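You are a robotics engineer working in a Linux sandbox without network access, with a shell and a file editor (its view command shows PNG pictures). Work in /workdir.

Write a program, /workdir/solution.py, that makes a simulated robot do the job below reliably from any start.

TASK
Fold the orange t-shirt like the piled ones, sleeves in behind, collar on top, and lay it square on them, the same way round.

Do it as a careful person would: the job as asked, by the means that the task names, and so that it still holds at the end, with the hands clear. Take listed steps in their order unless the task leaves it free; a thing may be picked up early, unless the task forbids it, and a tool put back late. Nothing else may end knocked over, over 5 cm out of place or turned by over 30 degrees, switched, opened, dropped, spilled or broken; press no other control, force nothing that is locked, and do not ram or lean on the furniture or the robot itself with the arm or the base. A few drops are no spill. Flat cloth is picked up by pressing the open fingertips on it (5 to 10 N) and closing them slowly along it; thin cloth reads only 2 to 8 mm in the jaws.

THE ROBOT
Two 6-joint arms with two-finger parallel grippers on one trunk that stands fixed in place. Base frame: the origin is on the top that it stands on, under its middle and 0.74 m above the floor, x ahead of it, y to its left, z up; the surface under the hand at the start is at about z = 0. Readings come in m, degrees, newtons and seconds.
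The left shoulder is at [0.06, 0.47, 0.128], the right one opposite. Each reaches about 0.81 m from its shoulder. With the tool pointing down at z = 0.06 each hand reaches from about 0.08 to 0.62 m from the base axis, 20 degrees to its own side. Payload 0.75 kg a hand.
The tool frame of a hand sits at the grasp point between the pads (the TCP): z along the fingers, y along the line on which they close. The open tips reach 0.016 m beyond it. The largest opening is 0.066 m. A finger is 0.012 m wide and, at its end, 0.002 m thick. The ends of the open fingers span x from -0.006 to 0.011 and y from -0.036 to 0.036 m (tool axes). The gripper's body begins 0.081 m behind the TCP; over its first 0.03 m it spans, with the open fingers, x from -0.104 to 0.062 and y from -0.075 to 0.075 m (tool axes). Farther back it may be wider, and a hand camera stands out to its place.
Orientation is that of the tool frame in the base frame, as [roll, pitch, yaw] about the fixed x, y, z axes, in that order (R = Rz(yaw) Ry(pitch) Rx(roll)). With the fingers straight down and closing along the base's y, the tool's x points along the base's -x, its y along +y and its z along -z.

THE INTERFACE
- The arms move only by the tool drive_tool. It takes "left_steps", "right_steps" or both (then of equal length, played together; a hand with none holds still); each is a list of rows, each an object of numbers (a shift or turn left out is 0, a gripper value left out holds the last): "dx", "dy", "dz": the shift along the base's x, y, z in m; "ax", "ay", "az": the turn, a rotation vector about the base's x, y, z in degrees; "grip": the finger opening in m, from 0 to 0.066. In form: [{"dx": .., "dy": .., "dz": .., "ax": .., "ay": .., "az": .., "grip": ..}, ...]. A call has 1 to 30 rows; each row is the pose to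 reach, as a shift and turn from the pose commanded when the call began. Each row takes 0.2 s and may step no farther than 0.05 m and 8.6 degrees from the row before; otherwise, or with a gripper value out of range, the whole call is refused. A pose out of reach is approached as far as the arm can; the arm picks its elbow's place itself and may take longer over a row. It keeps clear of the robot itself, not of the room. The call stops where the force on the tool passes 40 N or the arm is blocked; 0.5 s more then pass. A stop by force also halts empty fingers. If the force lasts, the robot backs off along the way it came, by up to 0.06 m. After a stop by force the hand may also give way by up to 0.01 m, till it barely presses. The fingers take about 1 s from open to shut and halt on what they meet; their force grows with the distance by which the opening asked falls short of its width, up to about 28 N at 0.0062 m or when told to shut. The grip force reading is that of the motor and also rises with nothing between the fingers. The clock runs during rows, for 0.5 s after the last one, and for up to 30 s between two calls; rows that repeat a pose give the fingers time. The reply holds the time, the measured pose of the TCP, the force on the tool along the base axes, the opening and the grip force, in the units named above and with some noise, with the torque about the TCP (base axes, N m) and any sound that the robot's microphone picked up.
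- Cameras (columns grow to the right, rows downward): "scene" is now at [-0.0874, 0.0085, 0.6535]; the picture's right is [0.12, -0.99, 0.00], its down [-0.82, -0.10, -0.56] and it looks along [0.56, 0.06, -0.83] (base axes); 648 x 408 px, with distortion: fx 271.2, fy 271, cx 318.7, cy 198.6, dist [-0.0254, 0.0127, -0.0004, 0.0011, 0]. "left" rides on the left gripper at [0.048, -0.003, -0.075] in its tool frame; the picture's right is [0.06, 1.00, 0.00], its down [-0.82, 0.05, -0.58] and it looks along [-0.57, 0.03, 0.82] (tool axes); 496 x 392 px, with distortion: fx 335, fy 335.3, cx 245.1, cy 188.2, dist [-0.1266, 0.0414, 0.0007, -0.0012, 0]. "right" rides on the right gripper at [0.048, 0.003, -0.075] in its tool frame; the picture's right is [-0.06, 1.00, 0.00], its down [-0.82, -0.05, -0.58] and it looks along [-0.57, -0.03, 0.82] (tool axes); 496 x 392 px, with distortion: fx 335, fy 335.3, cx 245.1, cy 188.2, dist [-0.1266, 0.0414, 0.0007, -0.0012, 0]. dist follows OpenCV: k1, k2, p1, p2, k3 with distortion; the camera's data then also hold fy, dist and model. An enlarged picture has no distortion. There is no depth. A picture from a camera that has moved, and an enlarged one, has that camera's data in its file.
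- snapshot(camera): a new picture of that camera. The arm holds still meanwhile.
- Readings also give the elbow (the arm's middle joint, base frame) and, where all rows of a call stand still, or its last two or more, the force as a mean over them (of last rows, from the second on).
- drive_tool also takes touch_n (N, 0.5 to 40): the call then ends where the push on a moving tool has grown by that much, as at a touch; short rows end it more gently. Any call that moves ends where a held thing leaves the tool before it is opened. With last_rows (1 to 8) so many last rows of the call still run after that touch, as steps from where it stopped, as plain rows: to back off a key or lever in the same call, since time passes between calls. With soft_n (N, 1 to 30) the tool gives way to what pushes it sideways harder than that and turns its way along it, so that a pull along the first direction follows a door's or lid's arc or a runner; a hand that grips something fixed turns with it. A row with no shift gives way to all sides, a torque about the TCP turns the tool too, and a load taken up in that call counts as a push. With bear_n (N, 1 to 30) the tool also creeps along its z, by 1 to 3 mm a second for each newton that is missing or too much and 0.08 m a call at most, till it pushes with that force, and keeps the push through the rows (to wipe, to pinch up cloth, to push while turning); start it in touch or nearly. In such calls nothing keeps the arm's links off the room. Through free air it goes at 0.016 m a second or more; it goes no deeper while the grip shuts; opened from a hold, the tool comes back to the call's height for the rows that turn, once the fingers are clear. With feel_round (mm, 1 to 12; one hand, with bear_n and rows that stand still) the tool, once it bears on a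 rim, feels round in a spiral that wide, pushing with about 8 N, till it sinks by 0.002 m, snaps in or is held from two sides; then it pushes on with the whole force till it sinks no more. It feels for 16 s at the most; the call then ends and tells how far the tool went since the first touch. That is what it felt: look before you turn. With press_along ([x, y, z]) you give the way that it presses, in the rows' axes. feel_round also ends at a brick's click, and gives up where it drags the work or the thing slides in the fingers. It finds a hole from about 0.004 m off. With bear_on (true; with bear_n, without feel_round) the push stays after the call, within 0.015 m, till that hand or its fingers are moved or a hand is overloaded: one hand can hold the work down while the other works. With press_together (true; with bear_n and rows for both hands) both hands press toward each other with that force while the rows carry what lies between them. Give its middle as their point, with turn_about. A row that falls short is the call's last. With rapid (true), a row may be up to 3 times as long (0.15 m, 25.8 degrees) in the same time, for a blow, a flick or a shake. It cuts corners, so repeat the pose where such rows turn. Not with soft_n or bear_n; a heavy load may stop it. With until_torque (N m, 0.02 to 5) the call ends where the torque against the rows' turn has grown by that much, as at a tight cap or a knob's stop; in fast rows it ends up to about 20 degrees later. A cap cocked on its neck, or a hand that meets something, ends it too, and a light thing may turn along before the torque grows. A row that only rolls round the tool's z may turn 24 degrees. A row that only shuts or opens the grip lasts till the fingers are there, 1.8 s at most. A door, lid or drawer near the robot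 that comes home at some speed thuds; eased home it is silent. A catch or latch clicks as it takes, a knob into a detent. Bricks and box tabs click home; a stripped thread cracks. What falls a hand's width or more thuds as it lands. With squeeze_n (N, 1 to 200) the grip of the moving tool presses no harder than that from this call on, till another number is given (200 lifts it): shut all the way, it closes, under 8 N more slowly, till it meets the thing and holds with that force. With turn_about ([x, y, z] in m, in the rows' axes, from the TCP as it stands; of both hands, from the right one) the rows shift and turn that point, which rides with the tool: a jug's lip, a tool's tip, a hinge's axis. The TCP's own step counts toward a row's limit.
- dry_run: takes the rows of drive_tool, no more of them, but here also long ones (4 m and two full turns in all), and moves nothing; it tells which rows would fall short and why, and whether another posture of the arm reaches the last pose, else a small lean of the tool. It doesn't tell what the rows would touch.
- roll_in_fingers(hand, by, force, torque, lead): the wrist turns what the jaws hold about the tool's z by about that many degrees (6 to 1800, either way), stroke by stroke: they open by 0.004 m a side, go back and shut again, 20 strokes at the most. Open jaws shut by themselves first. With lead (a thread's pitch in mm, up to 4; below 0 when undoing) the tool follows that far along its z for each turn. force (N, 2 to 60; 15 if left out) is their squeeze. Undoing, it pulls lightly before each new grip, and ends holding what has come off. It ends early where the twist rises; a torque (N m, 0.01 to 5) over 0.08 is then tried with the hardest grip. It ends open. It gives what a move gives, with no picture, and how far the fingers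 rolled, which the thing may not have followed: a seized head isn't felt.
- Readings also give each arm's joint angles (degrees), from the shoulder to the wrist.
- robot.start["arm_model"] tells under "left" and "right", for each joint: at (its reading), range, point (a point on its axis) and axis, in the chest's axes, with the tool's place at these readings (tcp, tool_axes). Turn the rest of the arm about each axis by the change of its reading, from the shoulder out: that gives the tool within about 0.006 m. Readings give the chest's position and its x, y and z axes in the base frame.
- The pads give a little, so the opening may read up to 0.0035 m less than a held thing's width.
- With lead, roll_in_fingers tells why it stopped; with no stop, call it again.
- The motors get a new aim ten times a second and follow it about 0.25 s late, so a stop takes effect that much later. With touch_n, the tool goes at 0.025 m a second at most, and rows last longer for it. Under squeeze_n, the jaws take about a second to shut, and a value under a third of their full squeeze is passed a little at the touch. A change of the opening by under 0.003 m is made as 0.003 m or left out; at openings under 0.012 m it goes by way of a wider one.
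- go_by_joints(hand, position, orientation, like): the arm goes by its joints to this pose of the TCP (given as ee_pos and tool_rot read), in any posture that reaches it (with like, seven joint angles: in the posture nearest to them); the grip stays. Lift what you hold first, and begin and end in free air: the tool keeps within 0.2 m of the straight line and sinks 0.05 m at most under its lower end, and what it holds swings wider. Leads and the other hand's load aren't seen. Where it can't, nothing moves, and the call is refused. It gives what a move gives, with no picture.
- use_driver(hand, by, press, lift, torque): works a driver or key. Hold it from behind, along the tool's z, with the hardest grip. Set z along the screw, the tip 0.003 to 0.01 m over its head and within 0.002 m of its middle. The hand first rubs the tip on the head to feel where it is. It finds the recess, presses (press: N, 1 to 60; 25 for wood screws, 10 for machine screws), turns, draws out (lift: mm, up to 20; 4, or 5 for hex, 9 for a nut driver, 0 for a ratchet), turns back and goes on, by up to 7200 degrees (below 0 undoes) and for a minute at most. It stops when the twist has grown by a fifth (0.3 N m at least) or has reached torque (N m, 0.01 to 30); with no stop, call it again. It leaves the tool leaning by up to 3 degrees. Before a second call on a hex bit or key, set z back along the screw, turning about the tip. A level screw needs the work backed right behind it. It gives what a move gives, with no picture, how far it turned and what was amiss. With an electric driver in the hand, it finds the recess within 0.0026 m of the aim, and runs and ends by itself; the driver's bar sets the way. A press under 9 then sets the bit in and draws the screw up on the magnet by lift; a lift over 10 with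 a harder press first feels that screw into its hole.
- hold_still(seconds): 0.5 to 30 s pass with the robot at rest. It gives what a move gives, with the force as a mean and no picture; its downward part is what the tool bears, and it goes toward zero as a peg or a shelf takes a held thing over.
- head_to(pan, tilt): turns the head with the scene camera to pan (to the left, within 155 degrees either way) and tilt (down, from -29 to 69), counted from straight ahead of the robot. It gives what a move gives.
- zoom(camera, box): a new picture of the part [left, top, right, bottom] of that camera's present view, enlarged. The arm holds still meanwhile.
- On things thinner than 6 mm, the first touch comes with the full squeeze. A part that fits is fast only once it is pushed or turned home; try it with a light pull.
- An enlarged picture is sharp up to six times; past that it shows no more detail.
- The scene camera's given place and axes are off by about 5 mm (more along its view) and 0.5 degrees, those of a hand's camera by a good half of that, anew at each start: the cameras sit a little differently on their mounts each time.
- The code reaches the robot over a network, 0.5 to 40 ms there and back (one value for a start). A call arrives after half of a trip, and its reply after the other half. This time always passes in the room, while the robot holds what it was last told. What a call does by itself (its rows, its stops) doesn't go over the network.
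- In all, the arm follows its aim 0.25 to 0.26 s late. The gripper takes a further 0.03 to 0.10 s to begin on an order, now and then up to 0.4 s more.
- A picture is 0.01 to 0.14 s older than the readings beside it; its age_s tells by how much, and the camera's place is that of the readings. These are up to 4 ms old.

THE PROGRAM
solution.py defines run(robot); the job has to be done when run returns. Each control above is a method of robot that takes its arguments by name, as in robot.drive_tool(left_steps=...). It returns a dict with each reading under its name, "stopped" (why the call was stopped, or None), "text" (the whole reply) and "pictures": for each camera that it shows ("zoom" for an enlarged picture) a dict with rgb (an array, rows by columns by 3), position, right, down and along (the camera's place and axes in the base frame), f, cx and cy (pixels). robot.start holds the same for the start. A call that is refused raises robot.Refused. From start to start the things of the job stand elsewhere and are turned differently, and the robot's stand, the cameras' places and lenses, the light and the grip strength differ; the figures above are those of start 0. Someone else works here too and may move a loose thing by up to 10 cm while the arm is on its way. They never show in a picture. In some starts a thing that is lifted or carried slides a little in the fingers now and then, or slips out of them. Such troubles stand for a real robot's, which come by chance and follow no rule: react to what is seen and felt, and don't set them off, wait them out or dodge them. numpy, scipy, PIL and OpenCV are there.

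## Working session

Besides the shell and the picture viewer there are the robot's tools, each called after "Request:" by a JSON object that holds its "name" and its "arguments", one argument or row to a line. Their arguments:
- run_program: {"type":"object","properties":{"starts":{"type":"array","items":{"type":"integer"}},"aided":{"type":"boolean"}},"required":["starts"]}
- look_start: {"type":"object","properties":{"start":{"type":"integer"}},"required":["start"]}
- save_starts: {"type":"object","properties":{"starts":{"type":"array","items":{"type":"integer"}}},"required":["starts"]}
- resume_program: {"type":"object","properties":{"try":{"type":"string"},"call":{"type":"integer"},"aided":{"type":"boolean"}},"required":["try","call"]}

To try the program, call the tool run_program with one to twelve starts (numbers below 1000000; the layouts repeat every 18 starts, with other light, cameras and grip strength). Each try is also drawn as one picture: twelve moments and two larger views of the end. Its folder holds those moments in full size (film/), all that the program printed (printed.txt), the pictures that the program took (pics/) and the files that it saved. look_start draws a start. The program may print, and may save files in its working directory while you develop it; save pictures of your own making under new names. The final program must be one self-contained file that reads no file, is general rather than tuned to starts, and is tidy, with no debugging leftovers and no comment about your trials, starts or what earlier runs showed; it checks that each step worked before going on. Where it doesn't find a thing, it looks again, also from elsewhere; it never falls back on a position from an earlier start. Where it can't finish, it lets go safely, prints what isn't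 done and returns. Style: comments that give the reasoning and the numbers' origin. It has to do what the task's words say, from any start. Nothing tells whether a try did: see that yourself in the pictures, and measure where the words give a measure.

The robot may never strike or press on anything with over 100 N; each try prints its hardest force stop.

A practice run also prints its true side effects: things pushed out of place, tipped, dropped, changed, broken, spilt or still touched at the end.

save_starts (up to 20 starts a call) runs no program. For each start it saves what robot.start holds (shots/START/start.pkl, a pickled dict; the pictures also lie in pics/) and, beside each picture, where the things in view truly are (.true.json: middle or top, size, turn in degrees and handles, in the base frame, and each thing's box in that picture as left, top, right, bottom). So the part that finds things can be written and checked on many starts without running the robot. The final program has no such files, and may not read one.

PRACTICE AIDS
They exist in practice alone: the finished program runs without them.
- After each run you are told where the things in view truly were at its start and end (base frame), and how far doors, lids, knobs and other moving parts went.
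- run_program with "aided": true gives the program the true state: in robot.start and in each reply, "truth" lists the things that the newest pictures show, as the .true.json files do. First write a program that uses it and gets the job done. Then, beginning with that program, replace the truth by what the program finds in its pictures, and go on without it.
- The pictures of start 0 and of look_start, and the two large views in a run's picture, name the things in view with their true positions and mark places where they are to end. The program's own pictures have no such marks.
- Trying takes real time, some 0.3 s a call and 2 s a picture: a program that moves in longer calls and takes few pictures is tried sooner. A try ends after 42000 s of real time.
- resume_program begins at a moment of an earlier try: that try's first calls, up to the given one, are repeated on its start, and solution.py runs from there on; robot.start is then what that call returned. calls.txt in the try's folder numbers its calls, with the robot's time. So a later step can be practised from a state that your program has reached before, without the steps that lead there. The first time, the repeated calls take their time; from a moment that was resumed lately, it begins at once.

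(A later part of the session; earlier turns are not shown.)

```bash
cd /workdir; sed -n 420,680p dev/sol.py
```

```text
            raise Failed(self.arms.last['stopped'])
        self.picture()

    def release(self, hands, sweep=None):
        arms = self.arms
        arms.still(hands, [{'grip': 0.035 if sweep is None else 0.02}])
        if sweep is not None:
            arms.follow([arms.shifted(hands, sweep)], speed=0.1)
        arms.follow([{h: (arms.pos(h) - arms.rot(h).apply(0.05 * UP) + 0.02 * UP, None) for h in hands}], grip=0.035)

    def find_pile(self, top=PILE_TOP):
        near = np.array([0.4, -0.6]) if self.pile is None else self.pile.origin
        self.robot.head_to(pan=0.6 * azimuth(near), tilt=46)
        plan = Plan(self.picture(), top)
        mask = min(plan.blobs(), key=lambda b: np.linalg.norm(plan.xy[b].mean(0) - near))
        fit, share = fit_outline(PILED, plan.rim(mask, averted=True), range(-30, 31, 15), plan.xy[mask].mean(0))
        if self.pile is None or abs(wrap(fit.angle - self.pile.angle)) < 30:
            self.pile = fit
        note('pile', self.pile, share, getattr(self.robot, 'piles', ''))
        self.robot.head_to(pan=0, tilt=50)
        return self.pile

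    def shove(self, goal):
        arms, now = self.arms, self.pile
        turn = np.radians(wrap(goal.angle - now.angle))
        chord = now.local(goal.origin)
        way = unit(azimuth(chord) - np.degrees(turn) / 2)
        length = np.linalg.norm(chord) / np.sinc(turn / 2 / np.pi)
        axis = int(abs(way[1]) > abs(way[0]))
        normal = np.sign(way[axis]) * np.eye(2)[axis]
        along = np.array([normal[1], -normal[0]])
        depth = PILE_HALF[axis] + 0.006
        offset = (0.045 * turn / length - depth * (way @ along)) / (way @ normal)
        offset = np.clip(offset, 0.045 - PILE_HALF[1 - axis], PILE_HALF[1 - axis] - 0.045)
        note('  shove', now, goal, normal, offset)

        def pose(f, gap, z):
            frame = Frame(now.world(f * length * np.sinc(f * turn / 2 / np.pi) * unit(azimuth(way) + np.degrees(f * turn) / 2)), now.angle + np.degrees(f * turn))
            yaw = frame.angle + azimuth(normal)
            return {'right': arms.pose('right', at(frame.world(offset * along - (depth + gap) * normal), z), yaw, yaw, P['lean'])}
        arms.follow([{'right': (at(arms.pos('right'), max(0.14, arms.pos('right')[2])), None)}, pose(0, 0.03, 0.12), pose(0, 0.03, 0.008)], speed=0.24, grip=0.066)
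        self.bear(['right'], 4)
        z = arms.tip('right')[2]
        arms.follow([pose(f, 0, z) for f in np.linspace(0, 1, 6)], speed=0.1, bear_n=4, press_along=[0, 0, -1])
        arms.follow([pose(1, 0.03, 0.02), pose(1, 0.04, 0.13)])
        self.pile = goal
        self.park(['right'])

    def take_shoulder(self, loose):
        arms = self.arms
        spot = loose.world((0.008, 0.023))
        rot = arms.touching('left', spot, loose.angle + 19)
        force = P['pinch_n']
        arms.follow([{'left': self.tcp(spot, 0.05, rot)}], speed=0.24, grip=P['pinch_w'])
        for _ in range(4):
            arms.follow([{'left': self.tcp(spot, 0.013, rot)}], speed=0.1)
            self.bear(['left'], force, 6)
            arms.still(['left'], [{'grip': 0.0}], **(dict(bear_n=force, press_along=[0, 0, -1]) if P['pinch_bear'] else {}))
            self.picture('left')
            note('  pinch', force, arms.width('left'))
            if 0.001 < arms.width('left') < 0.0047:
                return
            force = force + 1 if arms.width('left') < 0.001 else max(1.5, force - 1)
            arms.still(['left'], [{'grip': P['pinch_w']}])
            arms.follow([arms.shifted(['left'], 0.02 * UP)])
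        raise Failed('shoulder')

    def first_side(self):
        arms = self.arms
        loose = self.loose_shirt()
        self.slide(loose, Frame((0.30, 0.02), -19), {'left': (0.037, 0.38), 'right': (0.035, 0.019)}, loose.angle)
        loose = self.loose_shirt()
        self.take_shoulder(loose)
        self.carry([arms.shifted(['left'], 0.06 * UP), {'left': (arms.pos('left') + [0, 0.12, 0.15], pointing(loose.angle - 21))}])
        self.grasp({'right': Grip(loose.world((0.045, -0.094)), unit(loose.angle - 96), unit(loose.angle - 6))}, {'right': loose.angle - 6})
        fold = 0.165
        flap = {'left': 0.045, 'right': 0.08}
        y = {'left': P['span'] / 2, 'right': -P['span'] / 2}

        def tips(x, z, slack=0.0):
            return {h: arms.pose(h, np.array([fold + x(flap[h]), y[h] * (1 - slack), z(flap[h])]), -90, 0) for h in HANDS}

        def sheet(x, z, lean=0, slack=0.0):
            return tips(lambda f: x - f * np.sin(np.radians(lean)), lambda f: z + f * np.cos(np.radians(lean)), slack)
        self.carry([arms.shifted(HANDS, 0.05 * UP), sheet(0.17, 0.19, slack=0.17), sheet(0.22, 0.32), sheet(0.32, 0.47), sheet(0.42, 0.51)])
        stop = P['stop']
        self.carry([sheet(0.385, 0.41, 5), sheet(0.09, 0.13, 25) if stop > 0.1 else sheet(0.045, 0.075, 35), tips(lambda f: 0.5 * stop - 0.008 - f, lambda f: stop)])
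        self.carry([tips(lambda f: 0.0, lambda f: max(0.9 * f + 0.005, 0.6 * stop)), tips(lambda f: 0.6 * f, lambda f: 0.5 * f + 0.01), tips(lambda f: f - 0.01, lambda f: 0.018)])
        self.release(HANDS)
        self.park()

    def sleeve(self):
        arms = self.arms
        for end in (P['flip'], 0.05, None):
            shape = self.shape(90, straight=0.33)
            y, low, _ = shape.profile(1)
            lower = (y > y[0] + 0.04) & (y < y[0] + 0.36)
            fold = shape.high[0] * y + np.median((low - shape.high[0] * y)[lower])
            beyond = ndimage.uniform_filter1d(fold - low, 3) * (y > y[0] + 0.36)
            note('  sleeve sticks out', beyond.max(), 'at', shape.collar[1] - y[np.argmax(beyond)])
            if beyond.max() < 0.016 or end is None:
                return shape
            k = int(np.median(np.flatnonzero(beyond > 0.5 * beyond.max())))
            out, yaw = -shape.outward(1), shape.frame.angle - 90
            deep = float(np.clip(beyond[k] - 0.018, 0.014, 0.022))
            base = shape.frame.world((fold[k], y[k]))
            self.grasp({'left': Grip(base + beyond[k] * out, out, deep=deep)}, {'left': yaw})
            base = base + ((arms.tip('left')[:2] - base) @ shape.frame.y) * shape.frame.y
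            tip = lambda x, z: {'left': arms.pose('left', at(base - x * out, z), yaw)}
            self.carry([tip(-0.5 * beyond[k], 0.04), tip(0.25 * end, 0.03 + 0.4 * end), tip(0.72 * end, 0.03 + 0.25 * end), tip(end, 0.025)])
            self.release(['left'])
            self.park(['left'])

    def second_side(self, shape):
        arms, top, hem = self.arms, 'left', 'right'
        frame = shape.frame
        x, _, head = shape.profile(0)
        station = min(shape.collar[0] + P['far_u'], x[-1] - 0.025)
        near = np.abs(x - station + 0.01) < 0.025
        line = np.polyfit(x[near], head[near], 1)
        out = frame.angle + np.clip(90 + np.degrees(np.arctan(line[0])), 45, 65)
        grips = {top: Grip(frame.world((station, np.polyval(line, station))), unit(out)),
                 hem: Grip(shape.edge_point(1, shape.end(1, False) + 0.018), shape.outward(1), -frame.y)}
        yaws = {top: out - 90, hem: frame.angle + 90}
        self.grasp(grips, yaws)
        # the fold line: origin at its shoulder end
        y = shape.collar[1] - 0.04
        ends = frame.world([((shape.side(-1, y) + shape.collar[0] + 0.14) / 2 + 0.14, y), (shape.side(-1, shape.foot) + 0.28, shape.foot)])
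        line = Frame(ends[0], azimuth(ends[0] - ends[1]) - 90)
        held = {h: line.local(arms.tip(h)) for h in HANDS}
        turn = {top: 2 * wrap(line.angle - out), hem: 0.0}
        pull = {top: P['top_pull'], hem: 0.87}
        note('  flap', held, turn)
        more = dict.fromkeys(HANDS, 0.0)

        def tips(across, up, f, z=0.018):
            place = lambda h: line.world((across * held[h][0] * (pull[h] if across < 0 else 1) - more[h], held[h][1]))
            return {h: arms.pose(h, at(place(h), z + up * held[h][0]), yaws[h] + f * turn[h]) for h in HANDS}
        self.carry([tips(0.95, 0.15, 0.05), tips(0.55, 0.55, 0.25), tips(0, 0.85, 0.5), tips(-0.5, 0.5, 0.75), tips(-0.8, 0.1, 1)])
        plan = Plan(self.picture(), 0.008)
        stations, widths = [], []
        for y in np.arange(-0.12, -0.62, -0.03):
            ends = [plan.edge(line.world((x, y)), side * line.x, 0.06, 0.08) for x, side in ((0, 1), (-0.28, -1))]
            if None not in ends:
                stations.append(y)
                widths.append(0.28 + sum(ends))
        note('  widths', np.round(stations, 2), np.round(widths, 3))
        if len(stations) >= 8:
            width = fit_line(np.array(stations), np.array(widths))
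            more[hem] = float(np.clip(2 * (np.polyval(width, -0.6) - 0.283) - 0.2 * pull[hem] * held[hem][0], -0.02, 0.04))
            note('  top would be', 2 * (np.polyval(width, 0) - 0.283) - 0.2 * pull[top] * held[top][0])
            note('  more', more)
        self.carry([tips(-1, 0, 1)])
        self.release(HANDS)
        self.park()

    def line_up(self):
        shape = self.shape(90)
        middle = lambda y: ((shape.side(1, y) + shape.side(-1, y)) / 2, y)
        now = Frame(shape.frame.world(middle(shape.foot)), shape.frame.angle)
        self.slide(now, Frame((0.30, -0.07), -4), {'left': (0, shape.length - 0.075), 'right': (0, 0.05)}, now.angle, 0.018,
                   spread=float(np.clip(0.69 - shape.length, 0.005, 0.03)))

    def halve(self):
        arms = self.arms
        shape = self.shape(86)
        along, grips = shape.frame.y, {}
        for h, sign in zip(HANDS, (-1, 1)):
            y = shape.end(sign, False)
            grips[h] = Grip(shape.frame.world((shape.side(sign, y + 0.04) - sign * 0.022, y)), -along, shape.outward(sign), 0.022, P['hem_deep'])
        angle = azimuth(along)
        yaws = {'left': angle - 90, 'right': angle + 90}
        self.grasp(grips, yaws)
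        frame = Frame((arms.tip('left') + arms.tip('right')) / 2, angle)
        side = {h: frame.local(arms.tip(h))[1] for h in HANDS}
        self.span = side['left'] - side['right']
        tips = lambda x, z: {h: arms.pose(h, at(frame.world((x[h] if isinstance(x, dict) else x, side[h])), z), yaws[h]) for h in HANDS}
        apex, back = P['apex'], P['back']
        self.carry([tips(-0.01, 0.05), tips(-0.6 * back, 0.5 * apex), tips(-back, apex)])
        # how far the shoulders were drawn along
        plan = Plan(self.picture(), 0.006)
        x, _, head = shape.profile(0)
        outline = shape.frame.world(np.stack([x, head], -1))
        drawn = back + 0.55 * apex
        found = [plan.edge(p - drawn * along, along, 0.1, 0.1) for p in outline[5:-5:2]]
        found = [f for f in found if f is not None]
        note('  drawn', drawn, np.round(found, 3))
        if len(found) >= 3:
            drawn -= np.median(found)
        local = frame.local(outline)
        end = {h: local[np.argmin(np.abs(local[:, 1] - side[h])), 0] - drawn for h in HANDS}
        goal = np.mean(list(end.values())) - P['short']
        self.carry([tips(goal - 0.33, min(apex, 0.33)), tips(goal - 0.16, 0.19), tips(goal - 0.035, 0.06)])
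        for h in HANDS:
            p = frame.world((end[h], side[h]))
            found = Plan(self.picture(h), 0.006, p - 0.15, p + 0.15, 0.001).edge(p, along, 0.04, 0.05)
            note('  end', h, end[h], found)
            end[h] += found or 0.0
        goal = {h: end[h] - P['short'] for h in HANDS}
        self.carry([tips(goal, 0.024)], 0.1)
        for h in HANDS:
            self.picture(h)
        self.release(HANDS)
        self.park()

    def aside(self):
        shape = self.shape(86, 0.012)
        self.slide(shape.frame, Frame((0.39, 0.2), 70), {'left': (0.1, 0.105), 'right': (-0.1, -0.125)}, shape.frame.angle - 41, 0.025)
        self.shape(160, 0.012)

    def fetch(self):
        self.home = self.find_pile()
        self.shove(Frame((0.365, -0.23), np.clip(self.home.angle + 12, 5, 15)))

    def place(self):
        arms = self.arms
        pile = self.find_pile()
        shape = self.shape(160, 0.012)
        grips, goal, deep = {}, {}, P['deep']
        middle = (shape.collar[1] + shape.foot) / 2
        centre = (shape.side(1, middle) + shape.side(-1, middle)) / 2
        margin = float(np.clip((shape.width(shape.collar[1] - 0.06) - self.span) / 2, 0.022, 0.04))
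        for h, sign in zip(HANDS, (1, -1)):
            y = shape.end(sign, True)
            x = shape.side(sign, y - 0.04) - sign * margin
            grips[h] = Grip(shape.frame.world((x, y)), shape.frame.y, shape.outward(sign), margin, deep)
            goal[h] = np.array([y - deep - middle - 0.008, x - centre])
        hang = np.mean([g[0] for g in goal.values()]) + 0.008 + shape.length / 2
        note('  goal', goal, hang)
        angle = shape.frame.angle - 90
        self.grasp(grips, {'left': angle - 90, 'right': angle + 90}, P['press'])
        start = Frame((arms.tip('left') + arms.tip('right')) / 2, angle)
        span = np.linalg.norm(arms.tip('left') - arms.tip('right'))
        mid = (goal['left'][1] + goal['right'][1]) / 2
        goal = {h: np.array([goal[h][0], mid + side * span / 2]) for h, side in zip(HANDS, (1, -1))}
        up = lambda x, z: {h: arms.pose(h, at(start.world((x, side * span / 2)), z), start.angle - side * 90) for h, side in zip(HANDS, (1, -1))}
        over = lambda x, z: {h: arms.pose(h, at(pile.world(goal[h] + (x, 0)), PILE_TOP + z), pile.angle - side * 90) for h, side in zip(HANDS, (1, -1))}
        self.carry([up(0.01, 0.06), up(0.08, 0.24), up(0.11, hang + 0.1)])
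        self.carry([over(-hang - 0.015, hang + 0.06)])
        self.carry([over(-hang - 0.015, hang + 0.005), over(-0.8 * hang, 0.9 * hang), over(-0.5 * hang, 0.63 * hang)], 0.12)
        self.carry([over(-0.2 * hang, 0.31 * hang), over(-0.03, 0.06)], 0.12)
        for h in HANDS:
            self.picture(h)
        self.carry([over(0, 0.02)], 0.1)
        for h in HANDS:
            self.picture(h)
        self.release(HANDS, at(P['sweep'] * pile.x, 0.004) if P['sweep'] else None)
        self.park()
        self.robot.zoom(camera='scene', box=[300, 120, 540, 340])

    def restore(self):
        self.find_pile(0.055)
        self.shove(self.home)
        self.find_pile(0.055)
```

```bash
cd /workdir; cat solution.py; cat dev/mock.py; cat dev/t2.py; cat dev/sheet.py dev/grid.py dev/after.py; ls runs; nproc; free -g
```

```text
import sys; sys.path.insert(0,'/workdir/dev')
import rig, sol, traceback, numpy as np
from sol import *
def run(robot):
    n=rig.start_no(); sol.note=rig.log
    spy=rig.Spy(robot); job=sol.Job(spy); arms=job.arms
    job.park(); job.find_pile(); loose=job.loose_shirt()
    a=loose.angle
    tests=[({'left':((-0.144,0.33),a+180),'right':((-0.141,0.0),a+180)},-90),
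           ({'left':((-0.144,0.33),a+180),'right':((-0.141,0.0),a+180)},90),
           ({'left':((-0.09,0.438),a+95),'right':((-0.08,-0.08),a-96)},0)]
    for k,(t,yaw) in enumerate(tests):
        try:
            pt={h:loose.world(t[h][0]) for h in t}; out={h:unit(t[h][1]) for h in t}
            rot={h:arms.touching(h,pt[h],a+yaw) for h in t}
            for d in (0.19,0.14,0.09,0.045,0.09,0.14):
                arms.follow([{h:job.tcp(pt[h]-d*rot[h].apply(UP)[:2],d*-rot[h].apply(UP)[2]+0.004,rot[h]) for h in t}],speed=0.24,grip=0.045)
                for h in t:
                    plan=Plan(job.picture(h),0.004,pt[h]-0.1,pt[h]+0.1,0.001)
                    side=np.array([-out[h][1],out[h][0]])
                    e=[plan.edge(pt[h]+s*side,out[h],0.04,0.04) for s in (-0.015,0,0.015)]
                    rig.log('HOVER',n,k,h,d,[None if x is None else round(x*1000,1) for x in e],'lean',round(np.degrees(np.arccos(-rot[h].apply(UP)[2]))))
            job.park()
        except Exception:
            rig.log(traceback.format_exc())
import sys,pickle,numpy as np,cv2
sys.path.insert(0,'/workdir/dev')
from scipy.spatial.transform import Rotation as Rot
def ik(sh,p,R):
    w=p-R.apply([0,0,0.2])-sh; az=np.arctan2(w[1],w[0]); r=np.hypot(w[0],w[1]); d=np.linalg.norm(w); a,b=0.306,0.30
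    if d>a+b-0.005: return 'far %.3f'%d
    el=np.degrees(np.pi-np.arccos((a*a+b*b-d*d)/(2*a*b))); up=np.arctan2(w[2],r)+np.arccos((a*a+d*d-b*b)/(2*a*d))
    j2=90-np.degrees(up)-10   # from vertical, approx offset
    fa=up-np.radians(el); f=np.array([np.cos(az)*np.cos(fa),np.sin(az)*np.cos(fa),np.sin(fa)]); z=R.apply([0,0,1])
    j6=np.degrees(np.arccos(np.clip(f@z,-1,1)))
    side=np.array([-np.sin(az),np.cos(az),0]); n=np.cross(f,z); n/=np.linalg.norm(n)+1e-9
    j5=np.degrees(np.arctan2(np.cross(side,n)@f,side@n)); y=R.apply([0,1,0]); j7=np.degrees(np.arctan2(np.cross(n,y)@z,n@y))
    out=[]
    if j6>120: out.append('pitch %.0f'%j6)
    if j6<15: out.append('wrist straight %.0f'%j6)
    if abs(j7)>160: out.append('roll %.0f'%j7)
    if abs(j5)>120: out.append('j5 %.0f'%j5)
    if j2<-70 or el>165: out.append('j2 %.0f el %.0f'%(j2,el))
    return ' '.join(out)
class Mock:
    class Refused(Exception): pass
    def __init__(s,n=8):
        s.start=pickle.load(open(f'/workdir/shots/{n}/start.pkl','rb')); s.t=0; s.polys=[]
        s.p={h:np.array(s.start[h+'_ee_pos']) for h in('left','right')}; s.R={h:Rot.from_euler('xyz',s.start[h+'_tool_rot'],degrees=True) for h in s.p}
        s.w=dict.fromkeys(s.p,0.066); s.f=dict.fromkeys(s.p,0); s.head=(0,50)
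    def reply(s):
        r=dict(stopped=None,text='',t=round(s.t,1))
        for h in s.p: r.update({h+'_ee_pos':s.p[h].copy(),h+'_tool_rot':s.R[h].as_euler('xyz',degrees=True),h+'_width':s.w[h],h+'_gripper_force':28,h+'_wrist_force':[0,0,s.f[h]]})
        return r
    def head_to(s,pan,tilt): s.head=(pan,tilt); s.t+=1; return s.reply()
    def zoom(s,**k): return s.reply()
    def hold_still(s,seconds): s.t+=seconds; return s.reply()
    def drive_tool(s,**k):
        for h in s.p:
            rows=k.get(h+'_steps')
            if not rows: continue
            assert len(rows)<=30; p0,R0=s.p[h],s.R[h]; bad=[]
            for r in rows:
                p=p0+[r.get(a,0) for a in('dx','dy','dz')]; R=Rot.from_rotvec([r.get(a,0) for a in('ax','ay','az')],degrees=True)*R0
                assert np.linalg.norm(p-s.p[h])<=0.05 and np.degrees((R*s.R[h].inv()).magnitude())<=8.6
                s.p[h],s.R[h]=p,R
                if 'grip' in r: assert 0<=r['grip']<=0.066; s.w[h]=max(r['grip'],0.0025)
                e=ik(np.array([0.06,0.47 if h=='left' else -0.47,0.128]),p,R)
                if e: bad.append(f'{p.round(2)} {e}')
            if bad: print('   !!',h,len(bad),bad[0],'...',bad[-1])
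            s.f[h]=k.get('bear_n',0); n=len(rows)
        s.t+=0.5+0.2*n; return s.reply()
    def snapshot(s,camera):
        c=dict(s.start['pictures'][camera])
        if camera=='scene':
            R=Rot.from_euler('ZY',s.head,degrees=True); c.update(along=R.apply([1,0,0]),right=R.apply([0,-1,0]),down=R.apply([0,0,-1]))
        else:
            R=s.R[camera]; c.update(position=s.p[camera]+R.apply([0.048,0,-0.075]),right=R.apply([0,1,0]),down=R.apply([-0.819,0,-0.574]),along=R.apply([-0.574,0,0.819]))
        c.pop('dist'); H,W=c['rgb'].shape[:2]; u,v=np.meshgrid(np.arange(W),np.arange(H))
        d=c['along']+((u-c['cx'])/c['f'])[...,None]*c['right']+((v-c['cy'])/c['fy'])[...,None]*c['down']
        im=np.full((H,W,3),200,np.uint8)
        for poly,z in s.polys+getattr(s,'pile',[]):
            m=np.zeros((2400,2400),np.uint8); cv2.fillPoly(m,[((np.array(poly)+1.2)*1000).astype(np.int32)],1)
            t=(z-c['position'][2])/np.minimum(d[...,2],-1e-3); q=np.clip(((c['position']+t[...,None]*d)[...,:2]+1.2)*1000,0,2399).astype(int)
            im[m[q[...,1],q[...,0]]>0]=(200,100,52)
        c['rgb']=im; r=s.reply(); r['pictures']={camera:c}; return r
def strip(w0,w1,L):
    "x across, y to the collar (0 at the tips)"
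    return np.array([(-w0,-L),(w1,-L),(w1,-0.036),(0.093,-0.017),(0.077,0),(0.04,-0.022),(-0.04,-0.022),(-0.077,0),(-0.093,-0.017),(-w0,-0.036)])
import sys; sys.path.insert(0,'/workdir/dev')
import mock,sol,rig; from sol import *
rig.log=print
half=np.array([(-0.143,-0.63),(0.2485,-0.63),(0.2485,-0.25),(0.31,-0.25),(0.373,-0.11),(0.214,0),(0.093,0.043),(0.077,0.06),(0.04,0.038),(-0.04,0.038),(-0.077,0.06),(-0.093,0.043),(-0.143,0.025)])
sleeve=np.array([(-0.1,0),(-0.2,-0.08),(-0.17,-0.22),(-0.1,-0.25)])
for v,pile in [(dict(),Frame((0.47,-0.68),-19)),(dict(sweep=0.04),Frame((0.34,-0.56),19))]:
    P.update(v); print('=====',v)
    m=mock.Mock(); job=Job(rig.Spy(m) if len(sys.argv)>1 else m); m.pile=[(pile.world(PILED),0.039)]
    m.polys=[(Frame((0.44,-0.22),5).world(LOOSE),0.006)]
    old,olds=job.slide,job.shove
    def slide(now,goal,*a,**k):
        old(now,goal,*a,**k); m.polys=[(goal.world(now.local(m.polys[0][0])),0.006)]
    def shove(goal): olds(goal); m.pile=[(goal.world(PILED),0.039)]
    job.slide,job.shove=slide,shove
    job.park(); job.find_pile(); job.first_side(); print('-- second')
    f=Frame((0.308,0.31),0); m.polys=[(f.world(half),0.006),(f.world(sleeve),0.006)]; job.sleeve(); m.polys.pop(); job.second_side(job.sleeve()); print('-- halve')
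    m.polys=[(Frame((0.308,0.37),0).world(mock.strip(0.143,0.143,0.69)),0.006)]; job.line_up(); job.halve()
    m.polys=[(Frame((0.32,0.21),-4).world(mock.strip(0.143,0.143,0.36)),0.006)]
    for n in ('aside','fetch','place','restore'): print('--',n); getattr(job,n)()
    print('t',m.t)
import sys,glob,cv2,numpy as np
# sheet.py run [cols] [width] [filters...]
run=glob.glob(f'/workdir/runs/{sys.argv[1]}')[0]; cols=int(sys.argv[2]); w=int(sys.argv[3]); fl=sys.argv[4:]
fs=sorted(glob.glob(run+'/pics/*.png'))
def ok(f):
    b=f.split('/')[-1]; n=int(b.split('_')[0])
    if not fl: return n>0
    for a in fl:
        if '-' in a:
            lo,hi=a.split('-')
            if int(lo)<=n<=int(hi): return True
        elif a.isdigit():
            if n==int(a): return True
        elif a in b: return True
    return False
fs=[f for f in fs if ok(f)]
h=int(w*0.66); ims=[]
for f in fs:
    im=cv2.imread(f); s=min(w/im.shape[1],h/im.shape[0]); im=cv2.resize(im,None,fx=s,fy=s,interpolation=cv2.INTER_AREA)[:h,:w]
    im=cv2.copyMakeBorder(im,0,h-im.shape[0],0,w-im.shape[1],0); cv2.putText(im,f.split('/')[-1][:-4],(3,14),0,0.5,(255,0,0),2); ims.append(im)
while len(ims)%cols: ims.append(np.zeros_like(ims[0]))
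cv2.imwrite('/workdir/view/s.png',np.vstack([np.hstack(ims[i:i+cols]) for i in range(0,len(ims),cols)]))
import sys,glob,cv2,numpy as np,re
# grid.py runno width filter idx,idx,... [starts]: one row per start, chosen pictures (python indices among those matching filter)
no,w,fl=sys.argv[1],int(sys.argv[2]),sys.argv[3].split(','); idx=[int(i) for i in sys.argv[4].split(',')] if sys.argv[4]!='all' else None
runs=sorted(glob.glob(f'/workdir/runs/{no}_*'),key=lambda r:int(re.findall(r'start(\d+)',r)[0]))
if len(sys.argv)>5: runs=[r for r in runs if re.findall(r'start(\d+)',r)[0] in sys.argv[5].split(',')]
h=int(w*0.64); rows=[]
for r in runs:
    fs=[f for f in sorted(glob.glob(r+'/pics/*.png')) if any(a in f.split('/')[-1] for a in fl) and not f.split('/')[-1].startswith('000')]
    if idx: fs=[fs[i] if -len(fs)<=i<len(fs) else None for i in idx]
    ims=[]
    for f in fs:
        if f is None: ims.append(np.zeros((h,w,3),np.uint8)); continue
        im=cv2.imread(f); s=min(w/im.shape[1],h/im.shape[0]); im=cv2.resize(im,None,fx=s,fy=s,interpolation=cv2.INTER_AREA)[:h,:w]
        im=cv2.copyMakeBorder(im,0,h-im.shape[0],0,w-im.shape[1],0); cv2.putText(im,re.findall(r'start(\d+)',r)[0]+':'+f.split('/')[-1][:3],(3,14),0,0.5,(255,0,0),2); ims.append(im)
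    if ims: rows.append(np.hstack(ims))
W=max(r.shape[1] for r in rows)
cv2.imwrite('/workdir/view/g.png',np.vstack([cv2.copyMakeBorder(r,0,0,0,W-r.shape[1],0) for r in rows]))
import sys,glob,re
sys.path.insert(0,'/workdir/dev')
from util import *
# after.py runno starts|all cols res x0 x1 y0 y1 [which]: top views of the scene pictures that a Shape line follows
no=sys.argv[1]; runs=sorted(glob.glob(f'/workdir/runs/{no}_*'),key=lambda r:int(re.findall(r'start(\d+)',r)[0]))
if sys.argv[2]!='all': runs=[r for r in runs if re.findall(r'start(\d+)',r)[0] in sys.argv[2].split(',')]
cols=int(sys.argv[3]); res,x0,x1,y0,y1=map(float,sys.argv[4:9]); ims=[]
which=[int(i) for i in sys.argv[9].split(',')] if len(sys.argv)>9 else None
for r in runs:
    L=open(r+'/log.txt').read().split('\n'); fs=[f for f in sorted(glob.glob(r+'/pics/*_scene.png')) if not f.split('/')[-1].startswith('000')]
    k=-2 if no=='007' else -1; sel=[]
    for i,l in enumerate(L):
        if '[scene]' in l:
            k+=1
            if any(x.startswith(('Shape','SEE')) for x in L[i+1:i+2]): sel.append(fs[k])
    if which: sel=[sel[i] for i in which if -len(sel)<=i<len(sel)]
    for f in sel:
        im=top(load(f),0.006,(x0,x1),(y0,y1),res); cv2.putText(im,re.findall(r'start(\d+)',r)[0]+':'+f.split('/')[-1][:3],(30,34),0,0.6,(255,0,0),2); ims.append(im)
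while len(ims)%cols: ims.append(np.zeros_like(ims[0]))
cv2.imwrite('/workdir/view/t.png',np.vstack([np.hstack(ims[i:i+cols]) for i in range(0,len(ims),cols)]))
002_start1
003_start0
004_start0
005_start1
005_start14
005_start17
005_start6
005_start9
006_start1
006_start13
006_start14
006_start3
006_start6
006_start8
007_start0
007_start1
007_start13
007_start17
007_start3
007_start6
007_start8
007_start9
008_start0
008_start1
008_start13
008_start17
008_start2
008_start3
008_start6
008_start8
008_start9
009_start0
009_start1
009_start13
009_start17
009_start2
009_start3
009_start6
009_start8
009_start9
010_start0
010_start1
010_start10
010_start11
010_start17
010_start2
010_start3
010_start4
010_start6
010_start7
010_start8
010_start9
011_start0
011_start1
011_start17
011_start4
011_start6
011_start9
2
               total        used        free      shared  buff/cache   available
Mem:               3           0           3           0           0           3
Swap:              0           0           0
```

View /workdir/start0/pics/000_scene.png

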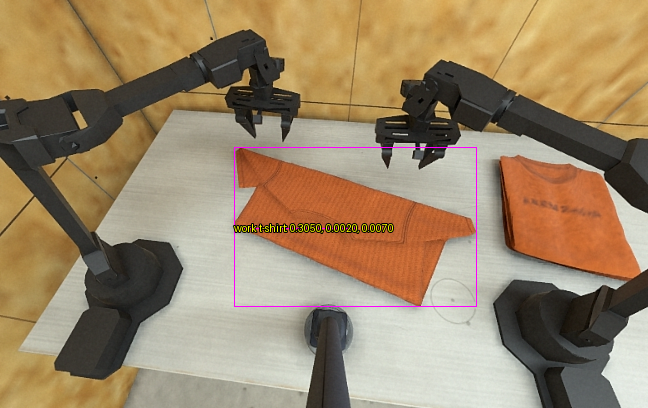

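```bash
cd /workdir; cat runs/010_start3/log.txt | cut -c1-220; python dev/sheet.py 010_start3 6 320 scene
```

```text
{'pinch_n': 2.0, 'pinch_w': 0.04, 'pinch_bear': False, 'stop': 0.14, 'far_u': 0.31, 'apex': 0.38, 'back': 0.19, 'span': 0.6, 'lean': 10, 'flip': 0.125, 'top_pull': 1.05, 'hem_deep': 0.02, 'short': 0.025, 'deep': 0.05, 's
  1 park                   t=2.9 (8s) L [241 557 303] Fz -1.3 w 66.0/0 | R [ 240 -559  299] Fz -1.6 w 66.0/0 
  3   [scene]
pile Frame([ 0.464 -0.651], 9.9) 1.0 [([0.452, -0.654, 0.029], 10.0), ([0.468, -0.65, 0.009], 7.0)]
  5   [scene]
loose Frame([ 0.356 -0.241], -16.0) 1.0
  6 first_side.slide       t=9.2 (30s) L [490 120  70] Fz -0.5 w 12.5/0 | R [ 390 -236   74] Fz 0.1 w 12.2/0 
  7 first_side.slide       t=10.3 (64s) L [497 114  28] Fz 0.3 w 12.5/0 | R [ 400 -231   32] Fz 1.0 w 12.2/0 
  8 slide.bear             t=11.8 (225s) L [499 112  23] Fz 4.4 w 12.3/0 | R [ 400 -231   24] Fz 1.6 w 12.2/0 
  9 first_side.slide       t=14.8 (577s) L [460 358  22] Fz 3.9 w 11.6/0 | R [349  22  21] Fz 4.9 w 12.1/0 
 10 slide.park             t=18.5 (684s) L [244 565 299] Fz -1.9 w 11.4/0 | R [ 231 -553  302] Fz -1.5 w 12.2/0 
 11   [scene]
loose Frame([0.305 0.011], -17.8) 1.0
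 12 first_side.take_shoulder t=21.8 (694s) L [314  35  67] Fz -0.6 w 39.5/0 
 13 first_side.take_shoulder t=22.8 (711s) L [320  26  33] Fz 0.6 w 39.5/0 
 14 take_shoulder.bear     t=24.5 (797s) L [320  26  25] Fz 2.4 w 39.5/0 
 15 first_side.take_shoulder t=30.0 (1294s) L [321  27  24] Fz 4.5 w 4.2/7 
 16   [left]
  pinch 2.0 0.0042
 17 first_side.carry       t=32.2 (1456s) L [321 145 166] Fz 0.3 w 4.0/7 
 18   [scene]
 19 first_side.grasp       t=35.2 (1564s) R [306 -80  52] Fz 1.0 w 44.2/0 
 20   [right]
  aim right -0.00600000000000004 0.01899999999999996
 21 first_side.grasp       t=35.9 (1595s) R [325 -89  42] Fz 0.5 w 44.2/0 
 22 first_side.grasp       t=36.9 (1631s) R [326 -82  24] Fz 0.6 w 44.2/0 
 23 grasp.bear             t=38.2 (1729s) R [328 -80  17] Fz 7.9 w 43.9/0 
 24 first_side.grasp       t=39.5 (1800s) R [327 -79  17] Fz 10.1 w 3.8/33 
 25   [right]
 26 first_side.carry       t=45.6 (2036s) L [572 292 558] Fz -2.3 w 3.6/6 | R [ 573 -296  578] Fz -1.2 w 3.6/33 
 27   [scene]
 28 first_side.carry       t=49.8 (2156s) L [184 307 163] Fz 0.6 w 3.6/6 | R [ 141 -305  169] Fz 0.4 w 3.2/33 
 29   [scene]
 30 first_side.carry       t=51.4 (2223s) L [197 301  38] Fz 1.8 w 3.6/6 | R [ 233 -303   30] Fz 0.1 w 3.2/33 
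 31   [scene]
 32 first_side.release     t=52.5 (2292s) L [198 302  37] Fz 0.4 w 34.6/0 | R [ 234 -302   30] Fz -0.2 w 35.4/0 
 33 first_side.release     t=53.5 (2339s) L [194 305 100] Fz -1.3 w 34.6/0 | R [ 236 -301   93] Fz -1.6 w 35.4/0 
 34 first_side.park        t=56.6 (2348s) L [242 553 298] Fz -2.1 w 34.6/0 | R [ 240 -558  305] Fz -1.3 w 35.4/0 
 35   [scene]
Shape Frame([0.354 0.026], 1.2) length 0.693 widths 0.427 0.383 collar->low 0.172 ->high 0.256 notch 0.019 area 0.284
  sleeve sticks out 0.053968780657001635 at 0.22225699224809303
 36 sleeve.grasp           t=59.9 (2360s) L [118 199  65] Fz 1.6 w 39.6/0 
 37   [left]
  aim left -0.007000000000000041 None
 38 sleeve.grasp           t=60.9 (2373s) L [121 178  41] Fz 1.3 w 39.6/0 
 39 sleeve.grasp           t=61.8 (2414s) L [123 169  25] Fz 0.7 w 39.6/0 
 40 grasp.bear             t=63.1 (2481s) L [123 168  22] Fz 9.9 w 39.5/0 
 41 grasp.bear             t=64.2 (2550s) L [123 169  22] Fz 8.2 w 39.5/0 
 42 sleeve.grasp           t=65.6 (2630s) L [124 170  22] Fz 3.4 w 2.2/33 
 43   [left]
 44 sleeve.carry           t=67.5 (2697s) L [279 172  41] Fz 0.3 w 2.1/33 
 45   [scene]
 46 sleeve.release         t=68.7 (2727s) L [280 172  40] Fz 0.6 w 35.1/0 
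 47 sleeve.release         t=69.6 (2747s) L [282 170  97] Fz -1.7 w 35.1/0 
 48 sleeve.park            t=72.8 (2762s) L [239 554 314] Fz -2.0 w 35.1/0 
 49   [scene]
Shape Frame([0.36  0.022], -0.4) length 0.694 widths 0.399 0.390 collar->low 0.145 ->high 0.253 notch 0.019 area 0.276
  sleeve sticks out 0.006806407053948582 at 0.3005354258157802
 50 second_side.grasp      t=76.1 (2772s) L [590 268  54] Fz 1.0 w 44.1/0 | R [ 542 -323   58] Fz 0.7 w 44.3/0 
 51   [left]
  aim left -0.01650000000000005 None
 52   [right]
  aim right -0.004000000000000038 0.020999999999999963
 53 second_side.grasp      t=77.1 (2783s) L [591 233  40] Fz -0.9 w 44.1/0 | R [ 540 -308   45] Fz 0.8 w 44.3/0 
 54 second_side.grasp      t=78.0 (2804s) L [594 232  20] Fz 1.7 w 44.1/0 | R [ 538 -308   20] Fz 1.1 w 44.3/0 
 55 grasp.bear             t=79.4 (2841s) L [598 230  19] Fz 6.6 w 44.2/1 | R [ 538 -308   17] Fz 13.4 w 43.6/0 
 56 grasp.bear             t=80.5 (2874s) L [598 230  18] Fz 8.3 w 44.2/1 | R [ 538 -308   17] Fz 4.8 w 44.3/0 
 57 second_side.grasp      t=81.8 (2906s) L [595 223  18] Fz 8.0 w 2.0/33 | R [ 537 -306   18] Fz 5.8 w 2.2/32 
 58   [left]
 59   [right]
  flap {'left': array([ 0.15858153, -0.11216234]), 'right': array([ 0.10062094, -0.63945511])} {'left': np.float64(-89.71062574076336), 'right': 0.0}
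 60 second_side.carry      t=85.3 (2987s) L [307 234  50] Fz -1.1 w 1.8/33 | R [ 365 -307   42] Fz 0.1 w 2.1/33 
 61   [scene]
 62   [scene]
  widths [-0.12 -0.15 -0.18 -0.21 -0.24 -0.27 -0.3  -0.33 -0.36 -0.39 -0.42 -0.45
 -0.48 -0.51 -0.54 -0.57 -0.6 ] [0.295 0.295 0.295 0.293 0.295 0.297 0.297 0.297 0.297 0.297 0.295 0.291
 0.289 0.283 0.281 0.281 0.277]
  top would be 0.0042408516931987175
  more {'left': 0.0, 'right': -0.018549500406215}
 63 second_side.carry      t=86.2 (3013s) L [272 222  34] Fz -0.5 w 1.8/34 | R [ 369 -304   40] Fz 1.2 w 2.1/33 
 64   [scene]
 65 second_side.release    t=87.3 (3044s) L [272 222  33] Fz -0.7 w 34.8/0 | R [ 368 -305   39] Fz 0.6 w 35.1/0 
 66 second_side.release    t=88.3 (3068s) L [271 224  98] Fz -1.1 w 34.8/0 | R [ 366 -305   99] Fz -1.0 w 35.1/0 
 67 second_side.park       t=92.4 (3090s) L [242 556 306] Fz -1.6 w 34.8/0 | R [ 244 -558  307] Fz -1.7 w 35.1/0 
 68   [scene]
Shape Frame([0.306 0.018], 1.9) length 0.696 widths 0.285 0.287 collar->low 0.145 ->high 0.139 notch 0.019 area 0.196
 69 line_up.slide          t=94.7 (3097s) L [296 300  80] Fz -0.6 w 11.8/0 | R [ 314 -279   79] Fz 0.0 w 12.1/0 
 70 line_up.slide          t=95.6 (3100s) L [300 295  39] Fz 1.7 w 11.8/0 | R [ 319 -267   41] Fz 1.1 w 12.1/0 
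 71 slide.bear             t=97.2 (3104s) L [300 295  32] Fz 0.9 w 11.8/0 | R [ 319 -267   34] Fz 0.9 w 12.1/0 
 72 slide.bear             t=98.3 (3112s) L [300 296  28] Fz 1.3 w 11.8/0 | R [ 319 -267   31] Fz 1.2 w 12.1/0 
 73 slide.bear             t=99.4 (3128s) L [300 296  24] Fz 0.6 w 11.8/0 | R [ 318 -267   27] Fz 0.3 w 12.1/0 
 74 slide.bear             t=100.5 (3146s) L [300 295  21] Fz 1.1 w 11.8/0 | R [ 319 -267   23] Fz 2.2 w 12.1/0 
 75 line_up.slide          t=103.6 (3250s) L [343 543  18] Fz 5.4 w 12.1/2 | R [306 -21  17] Fz 2.9 w 12.1/0 
 76 slide.park             t=107.1 (3314s) L [244 564 295] Fz -0.6 w 11.8/0 | R [ 242 -554  299] Fz -1.2 w 12.1/0 
 77   [scene]
Shape Frame([0.323 0.247], -3.5) length 0.659 widths 0.279 0.282 collar->low 0.111 ->high 0.168 notch 0.012 area 0.185
 78 halve.grasp            t=112.6 (3328s) L [166 -65  60] Fz 1.1 w 37.8/0 | R [437 -89  57] Fz 0.0 w 38.1/0 
 79   [left]
  aim left -3.469446951953614e-17 0.01699999999999996
 80   [right]
  aim right -0.0010000000000000356 0.01599999999999996
 81 halve.grasp            t=113.6 (3340s) L [190 -65  41] Fz 0.5 w 37.8/0 | R [414 -88  30] Fz -1.5 w 38.1/0 
 82 halve.grasp            t=114.5 (3366s) L [188 -72  25] Fz 2.3 w 38.0/0 | R [415 -87  22] Fz -0.1 w 38.1/0 
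 83 grasp.bear             t=115.9 (3402s) L [188 -72  24] Fz 9.8 w 38.1/1 | R [417 -85  18] Fz 5.2 w 38.0/0 
 84 grasp.bear             t=117.0 (3434s) L [188 -72  24] Fz 7.6 w 38.0/0 | R [417 -85  18] Fz 4.8 w 38.0/0 
 85 halve.grasp            t=119.1 (3490s) L [189 -72  24] Fz 5.8 w 2.3/33 | R [416 -82  18] Fz 5.4 w 2.9/33 
 86   [left]
 87   [right]
 88 halve.carry            t=122.7 (3575s) L [ 180 -250  361] Fz -0.5 w 2.3/33 | R [ 411 -277  387] Fz -1.3 w 2.9/33 
 89   [scene]
 90   [scene]
  drawn 0.399 [-0.031 -0.019 -0.013 -0.007 -0.001  0.003  0.013  0.023  0.024  0.003
  0.005  0.007  0.009  0.007 -0.001 -0.009 -0.017]
 91 halve.carry            t=127.0 (3654s) L [194 142  86] Fz -0.3 w 2.3/33 | R [416 113  73] Fz -0.2 w 2.9/33 
 92   [scene]
 93   [left]
  end left 0.2692123305283811 None
 94   [right]
  end right 0.2670085032355426 -0.015000000000000055
 95 halve.carry            t=128.4 (3688s) L [204 173  46] Fz 1.0 w 2.3/33 | R [424 133  38] Fz 0.6 w 2.9/33 
 96   [scene]
 97   [left]
 98   [right]
 99 halve.release          t=129.6 (3714s) L [204 174  45] Fz 0.8 w 35.4/0 | R [423 135  40] Fz 1.5 w 34.7/0 
100 halve.release          t=130.5 (3731s) L [204 179 104] Fz -1.4 w 35.4/0 | R [406 109  79] Fz -0.8 w 34.8/0 
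101 halve.park             t=135.9 (3750s) L [242 554 309] Fz -1.8 w 35.4/0 | R [ 239 -562  324] Fz -1.3 w 34.8/0 
102   [scene]
Shape Frame([0.322 0.011], -1.9) length 0.337 widths 0.274 0.308 collar->low 0.134 ->high 0.140 notch 0.013 area 0.096
103 aside.slide            t=138.7 (3758s) L [420 120  82] Fz -0.4 w 12.3/0 | R [ 217 -122   85] Fz -1.0 w 11.8/0 
104 aside.slide            t=139.7 (3766s) L [430 110  44] Fz 0.6 w 12.3/0 | R [ 222 -104   46] Fz 1.4 w 11.8/0 
105 slide.bear             t=141.2 (3800s) L [429 110  34] Fz 0.7 w 12.3/0 | R [ 221 -103   38] Fz 1.5 w 11.8/0 
106 slide.bear             t=142.3 (3825s) L [430 110  29] Fz 0.3 w 12.3/0 | R [ 222 -103   34] Fz 1.0 w 11.8/0 
107 slide.bear             t=143.4 (3860s) L [430 109  27] Fz 2.6 w 12.3/0 | R [ 221 -104   30] Fz 1.9 w 11.8/0 
108 aside.slide            t=146.8 (3964s) L [331 330  25] Fz 3.1 w 12.3/0 | R [459  66  30] Fz 6.4 w 11.6/0 
109 slide.park             t=150.8 (3994s) L [238 562 299] Fz -0.8 w 12.3/0 | R [ 247 -559  292] Fz -1.7 w 11.8/0 
110   [scene]
Shape Frame([0.391 0.195], 68.0) length 0.349 widths 0.284 0.294 collar->low 0.148 ->high 0.136 notch 0.015 area 0.099
112   [scene]
pile Frame([ 0.463 -0.651], 9.8) 1.0 [([0.452, -0.654, 0.029], 10.0), ([0.468, -0.65, 0.009], 7.0)]
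  shove Frame([ 0.463 -0.651], 9.8) Frame([ 0.365 -0.23 ], 15.0) [0. 1.] 0.011360135325448299
114 fetch.shove            t=158.4 (4011s) R [ 496 -824   27] Fz 0.7 w 66.0/0 
115 shove.bear             t=159.9 (4015s) R [ 497 -824   17] Fz 11.3 w 66.0/0 
116 shove.bear             t=161.1 (4017s) R [ 496 -824   17] Fz 3.8 w 65.9/0 
117 fetch.shove            t=167.0 (4042s) R [ 420 -386   18] Fz 5.3 w 66.0/0 
118 fetch.shove            t=168.4 (4045s) R [ 421 -399  138] Fz -1.2 w 66.0/0 
119 shove.park             t=171.9 (4051s) R [ 243 -560  306] Fz -0.4 w 66.0/0 
121   [scene]
pile Frame([ 0.368 -0.233], 14.9) 1.0 [([0.36, -0.24, 0.029], 15.0), ([0.378, -0.238, 0.009], 12.0)]
123   [scene]
Shape Frame([0.391 0.195], 68.0) length 0.349 widths 0.283 0.294 collar->low 0.147 ->high 0.136 notch 0.015 area 0.099
  goal {'left': array([0.0968765 , 0.11380407]), 'right': array([ 0.11562833, -0.11348647])} 0.28851321836528737
124 place.grasp            t=178.4 (4068s) L [305 370  57] Fz 1.3 w 63.7/0 | R [174 104  54] Fz 0.4 w 66.0/0 
125   [left]
  aim left -0.0020000000000000365 None
126   [right]
  aim right 0.01699999999999998 0.012999999999999956
127 place.grasp            t=179.8 (4089s) L [300 353  46] Fz 0.8 w 63.7/0 | R [186 161  39] Fz 0.3 w 66.0/0 
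128 place.grasp            t=180.7 (4114s) L [300 353  23] Fz 6.2 w 63.6/0 | R [185 168  29] Fz 6.8 w 66.0/0 
129 grasp.bear             t=182.1 (4158s) L [301 353  22] Fz 8.3 w 63.4/0 | R [185 169  29] Fz 7.5 w 66.0/0 
130 place.grasp            t=187.6 (4333s) L [301 353  23] Fz 7.3 w 3.9/33 | R [187 169  26] Fz 6.1 w 3.6/11 
131   [left]
132   [right]
133 place.carry            t=190.6 (4406s) L [384 325 396] Fz -4.1 w 3.8/33 | R [300 121 366] Fz -0.6 w 3.4/10 
134   [scene]
135 place.carry            t=194.3 (4480s) L [ 138 -172  389] Fz -2.4 w 3.6/33 | R [ 210 -392  432] Fz -2.3 w 3.4/10 
136   [scene]
137 place.carry            t=197.4 (4551s) L [ 288 -132  234] Fz -0.3 w 3.6/34 | R [ 361 -344  234] Fz -1.1 w 3.4/10 
138   [scene]
139 place.carry            t=199.6 (4595s) L [ 400 -106  115] Fz 0.7 w 3.6/33 | R [ 476 -314  112] Fz 0.3 w 3.4/10 
140   [scene]
141   [left]
142   [right]
143 place.carry            t=200.8 (4626s) L [428 -97  68] Fz 0.0 w 3.6/33 | R [ 506 -305   76] Fz -0.3 w 3.5/10 
144   [scene]
145   [left]
146   [right]
147 place.release          t=202.5 (4683s) L [428 -97  68] Fz 0.4 w 34.7/0 | R [ 508 -305   76] Fz 0.4 w 34.5/0 
148 place.release          t=203.4 (4712s) L [414 -74 114] Fz -0.5 w 34.7/0 | R [ 510 -303  134] Fz -1.5 w 34.5/0 
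149 place.park             t=207.2 (4736s) L [240 559 321] Fz -2.6 w 34.7/0 | R [ 242 -558  313] Fz -1.7 w 34.5/0 
150   [zoom]
152   [scene]
pile Frame([ 0.368 -0.233], 14.9) 0.26376146788990823 [([0.36, -0.24, 0.029], 15.0)]
  shove Frame([ 0.368 -0.233], 14.9) Frame([ 0.463 -0.651], 9.8) [-0. -1.] -0.00808936013707087
154 restore.shove          t=214.2 (4762s) R [328 -59  30] Fz 1.1 w 66.0/0 
155 shove.bear             t=215.7 (4804s) R [328 -59  25] Fz 3.4 w 66.0/0 
156 restore.shove          t=221.7 (5023s) R [ 442 -494   28] Fz 4.0 w 66.0/0 
157 restore.shove          t=223.0 (5054s) R [ 439 -470  136] Fz -1.3 w 66.0/0 
158 shove.park             t=225.9 (5059s) R [ 248 -556  308] Fz -0.8 w 66.0/0 
160   [scene]
pile Frame([ 0.463 -0.651], 9.8) 0.5038363171355499 [([0.485, -0.649, 0.029], 21.0), ([0.501, -0.649, 0.009], 18.0)]
```

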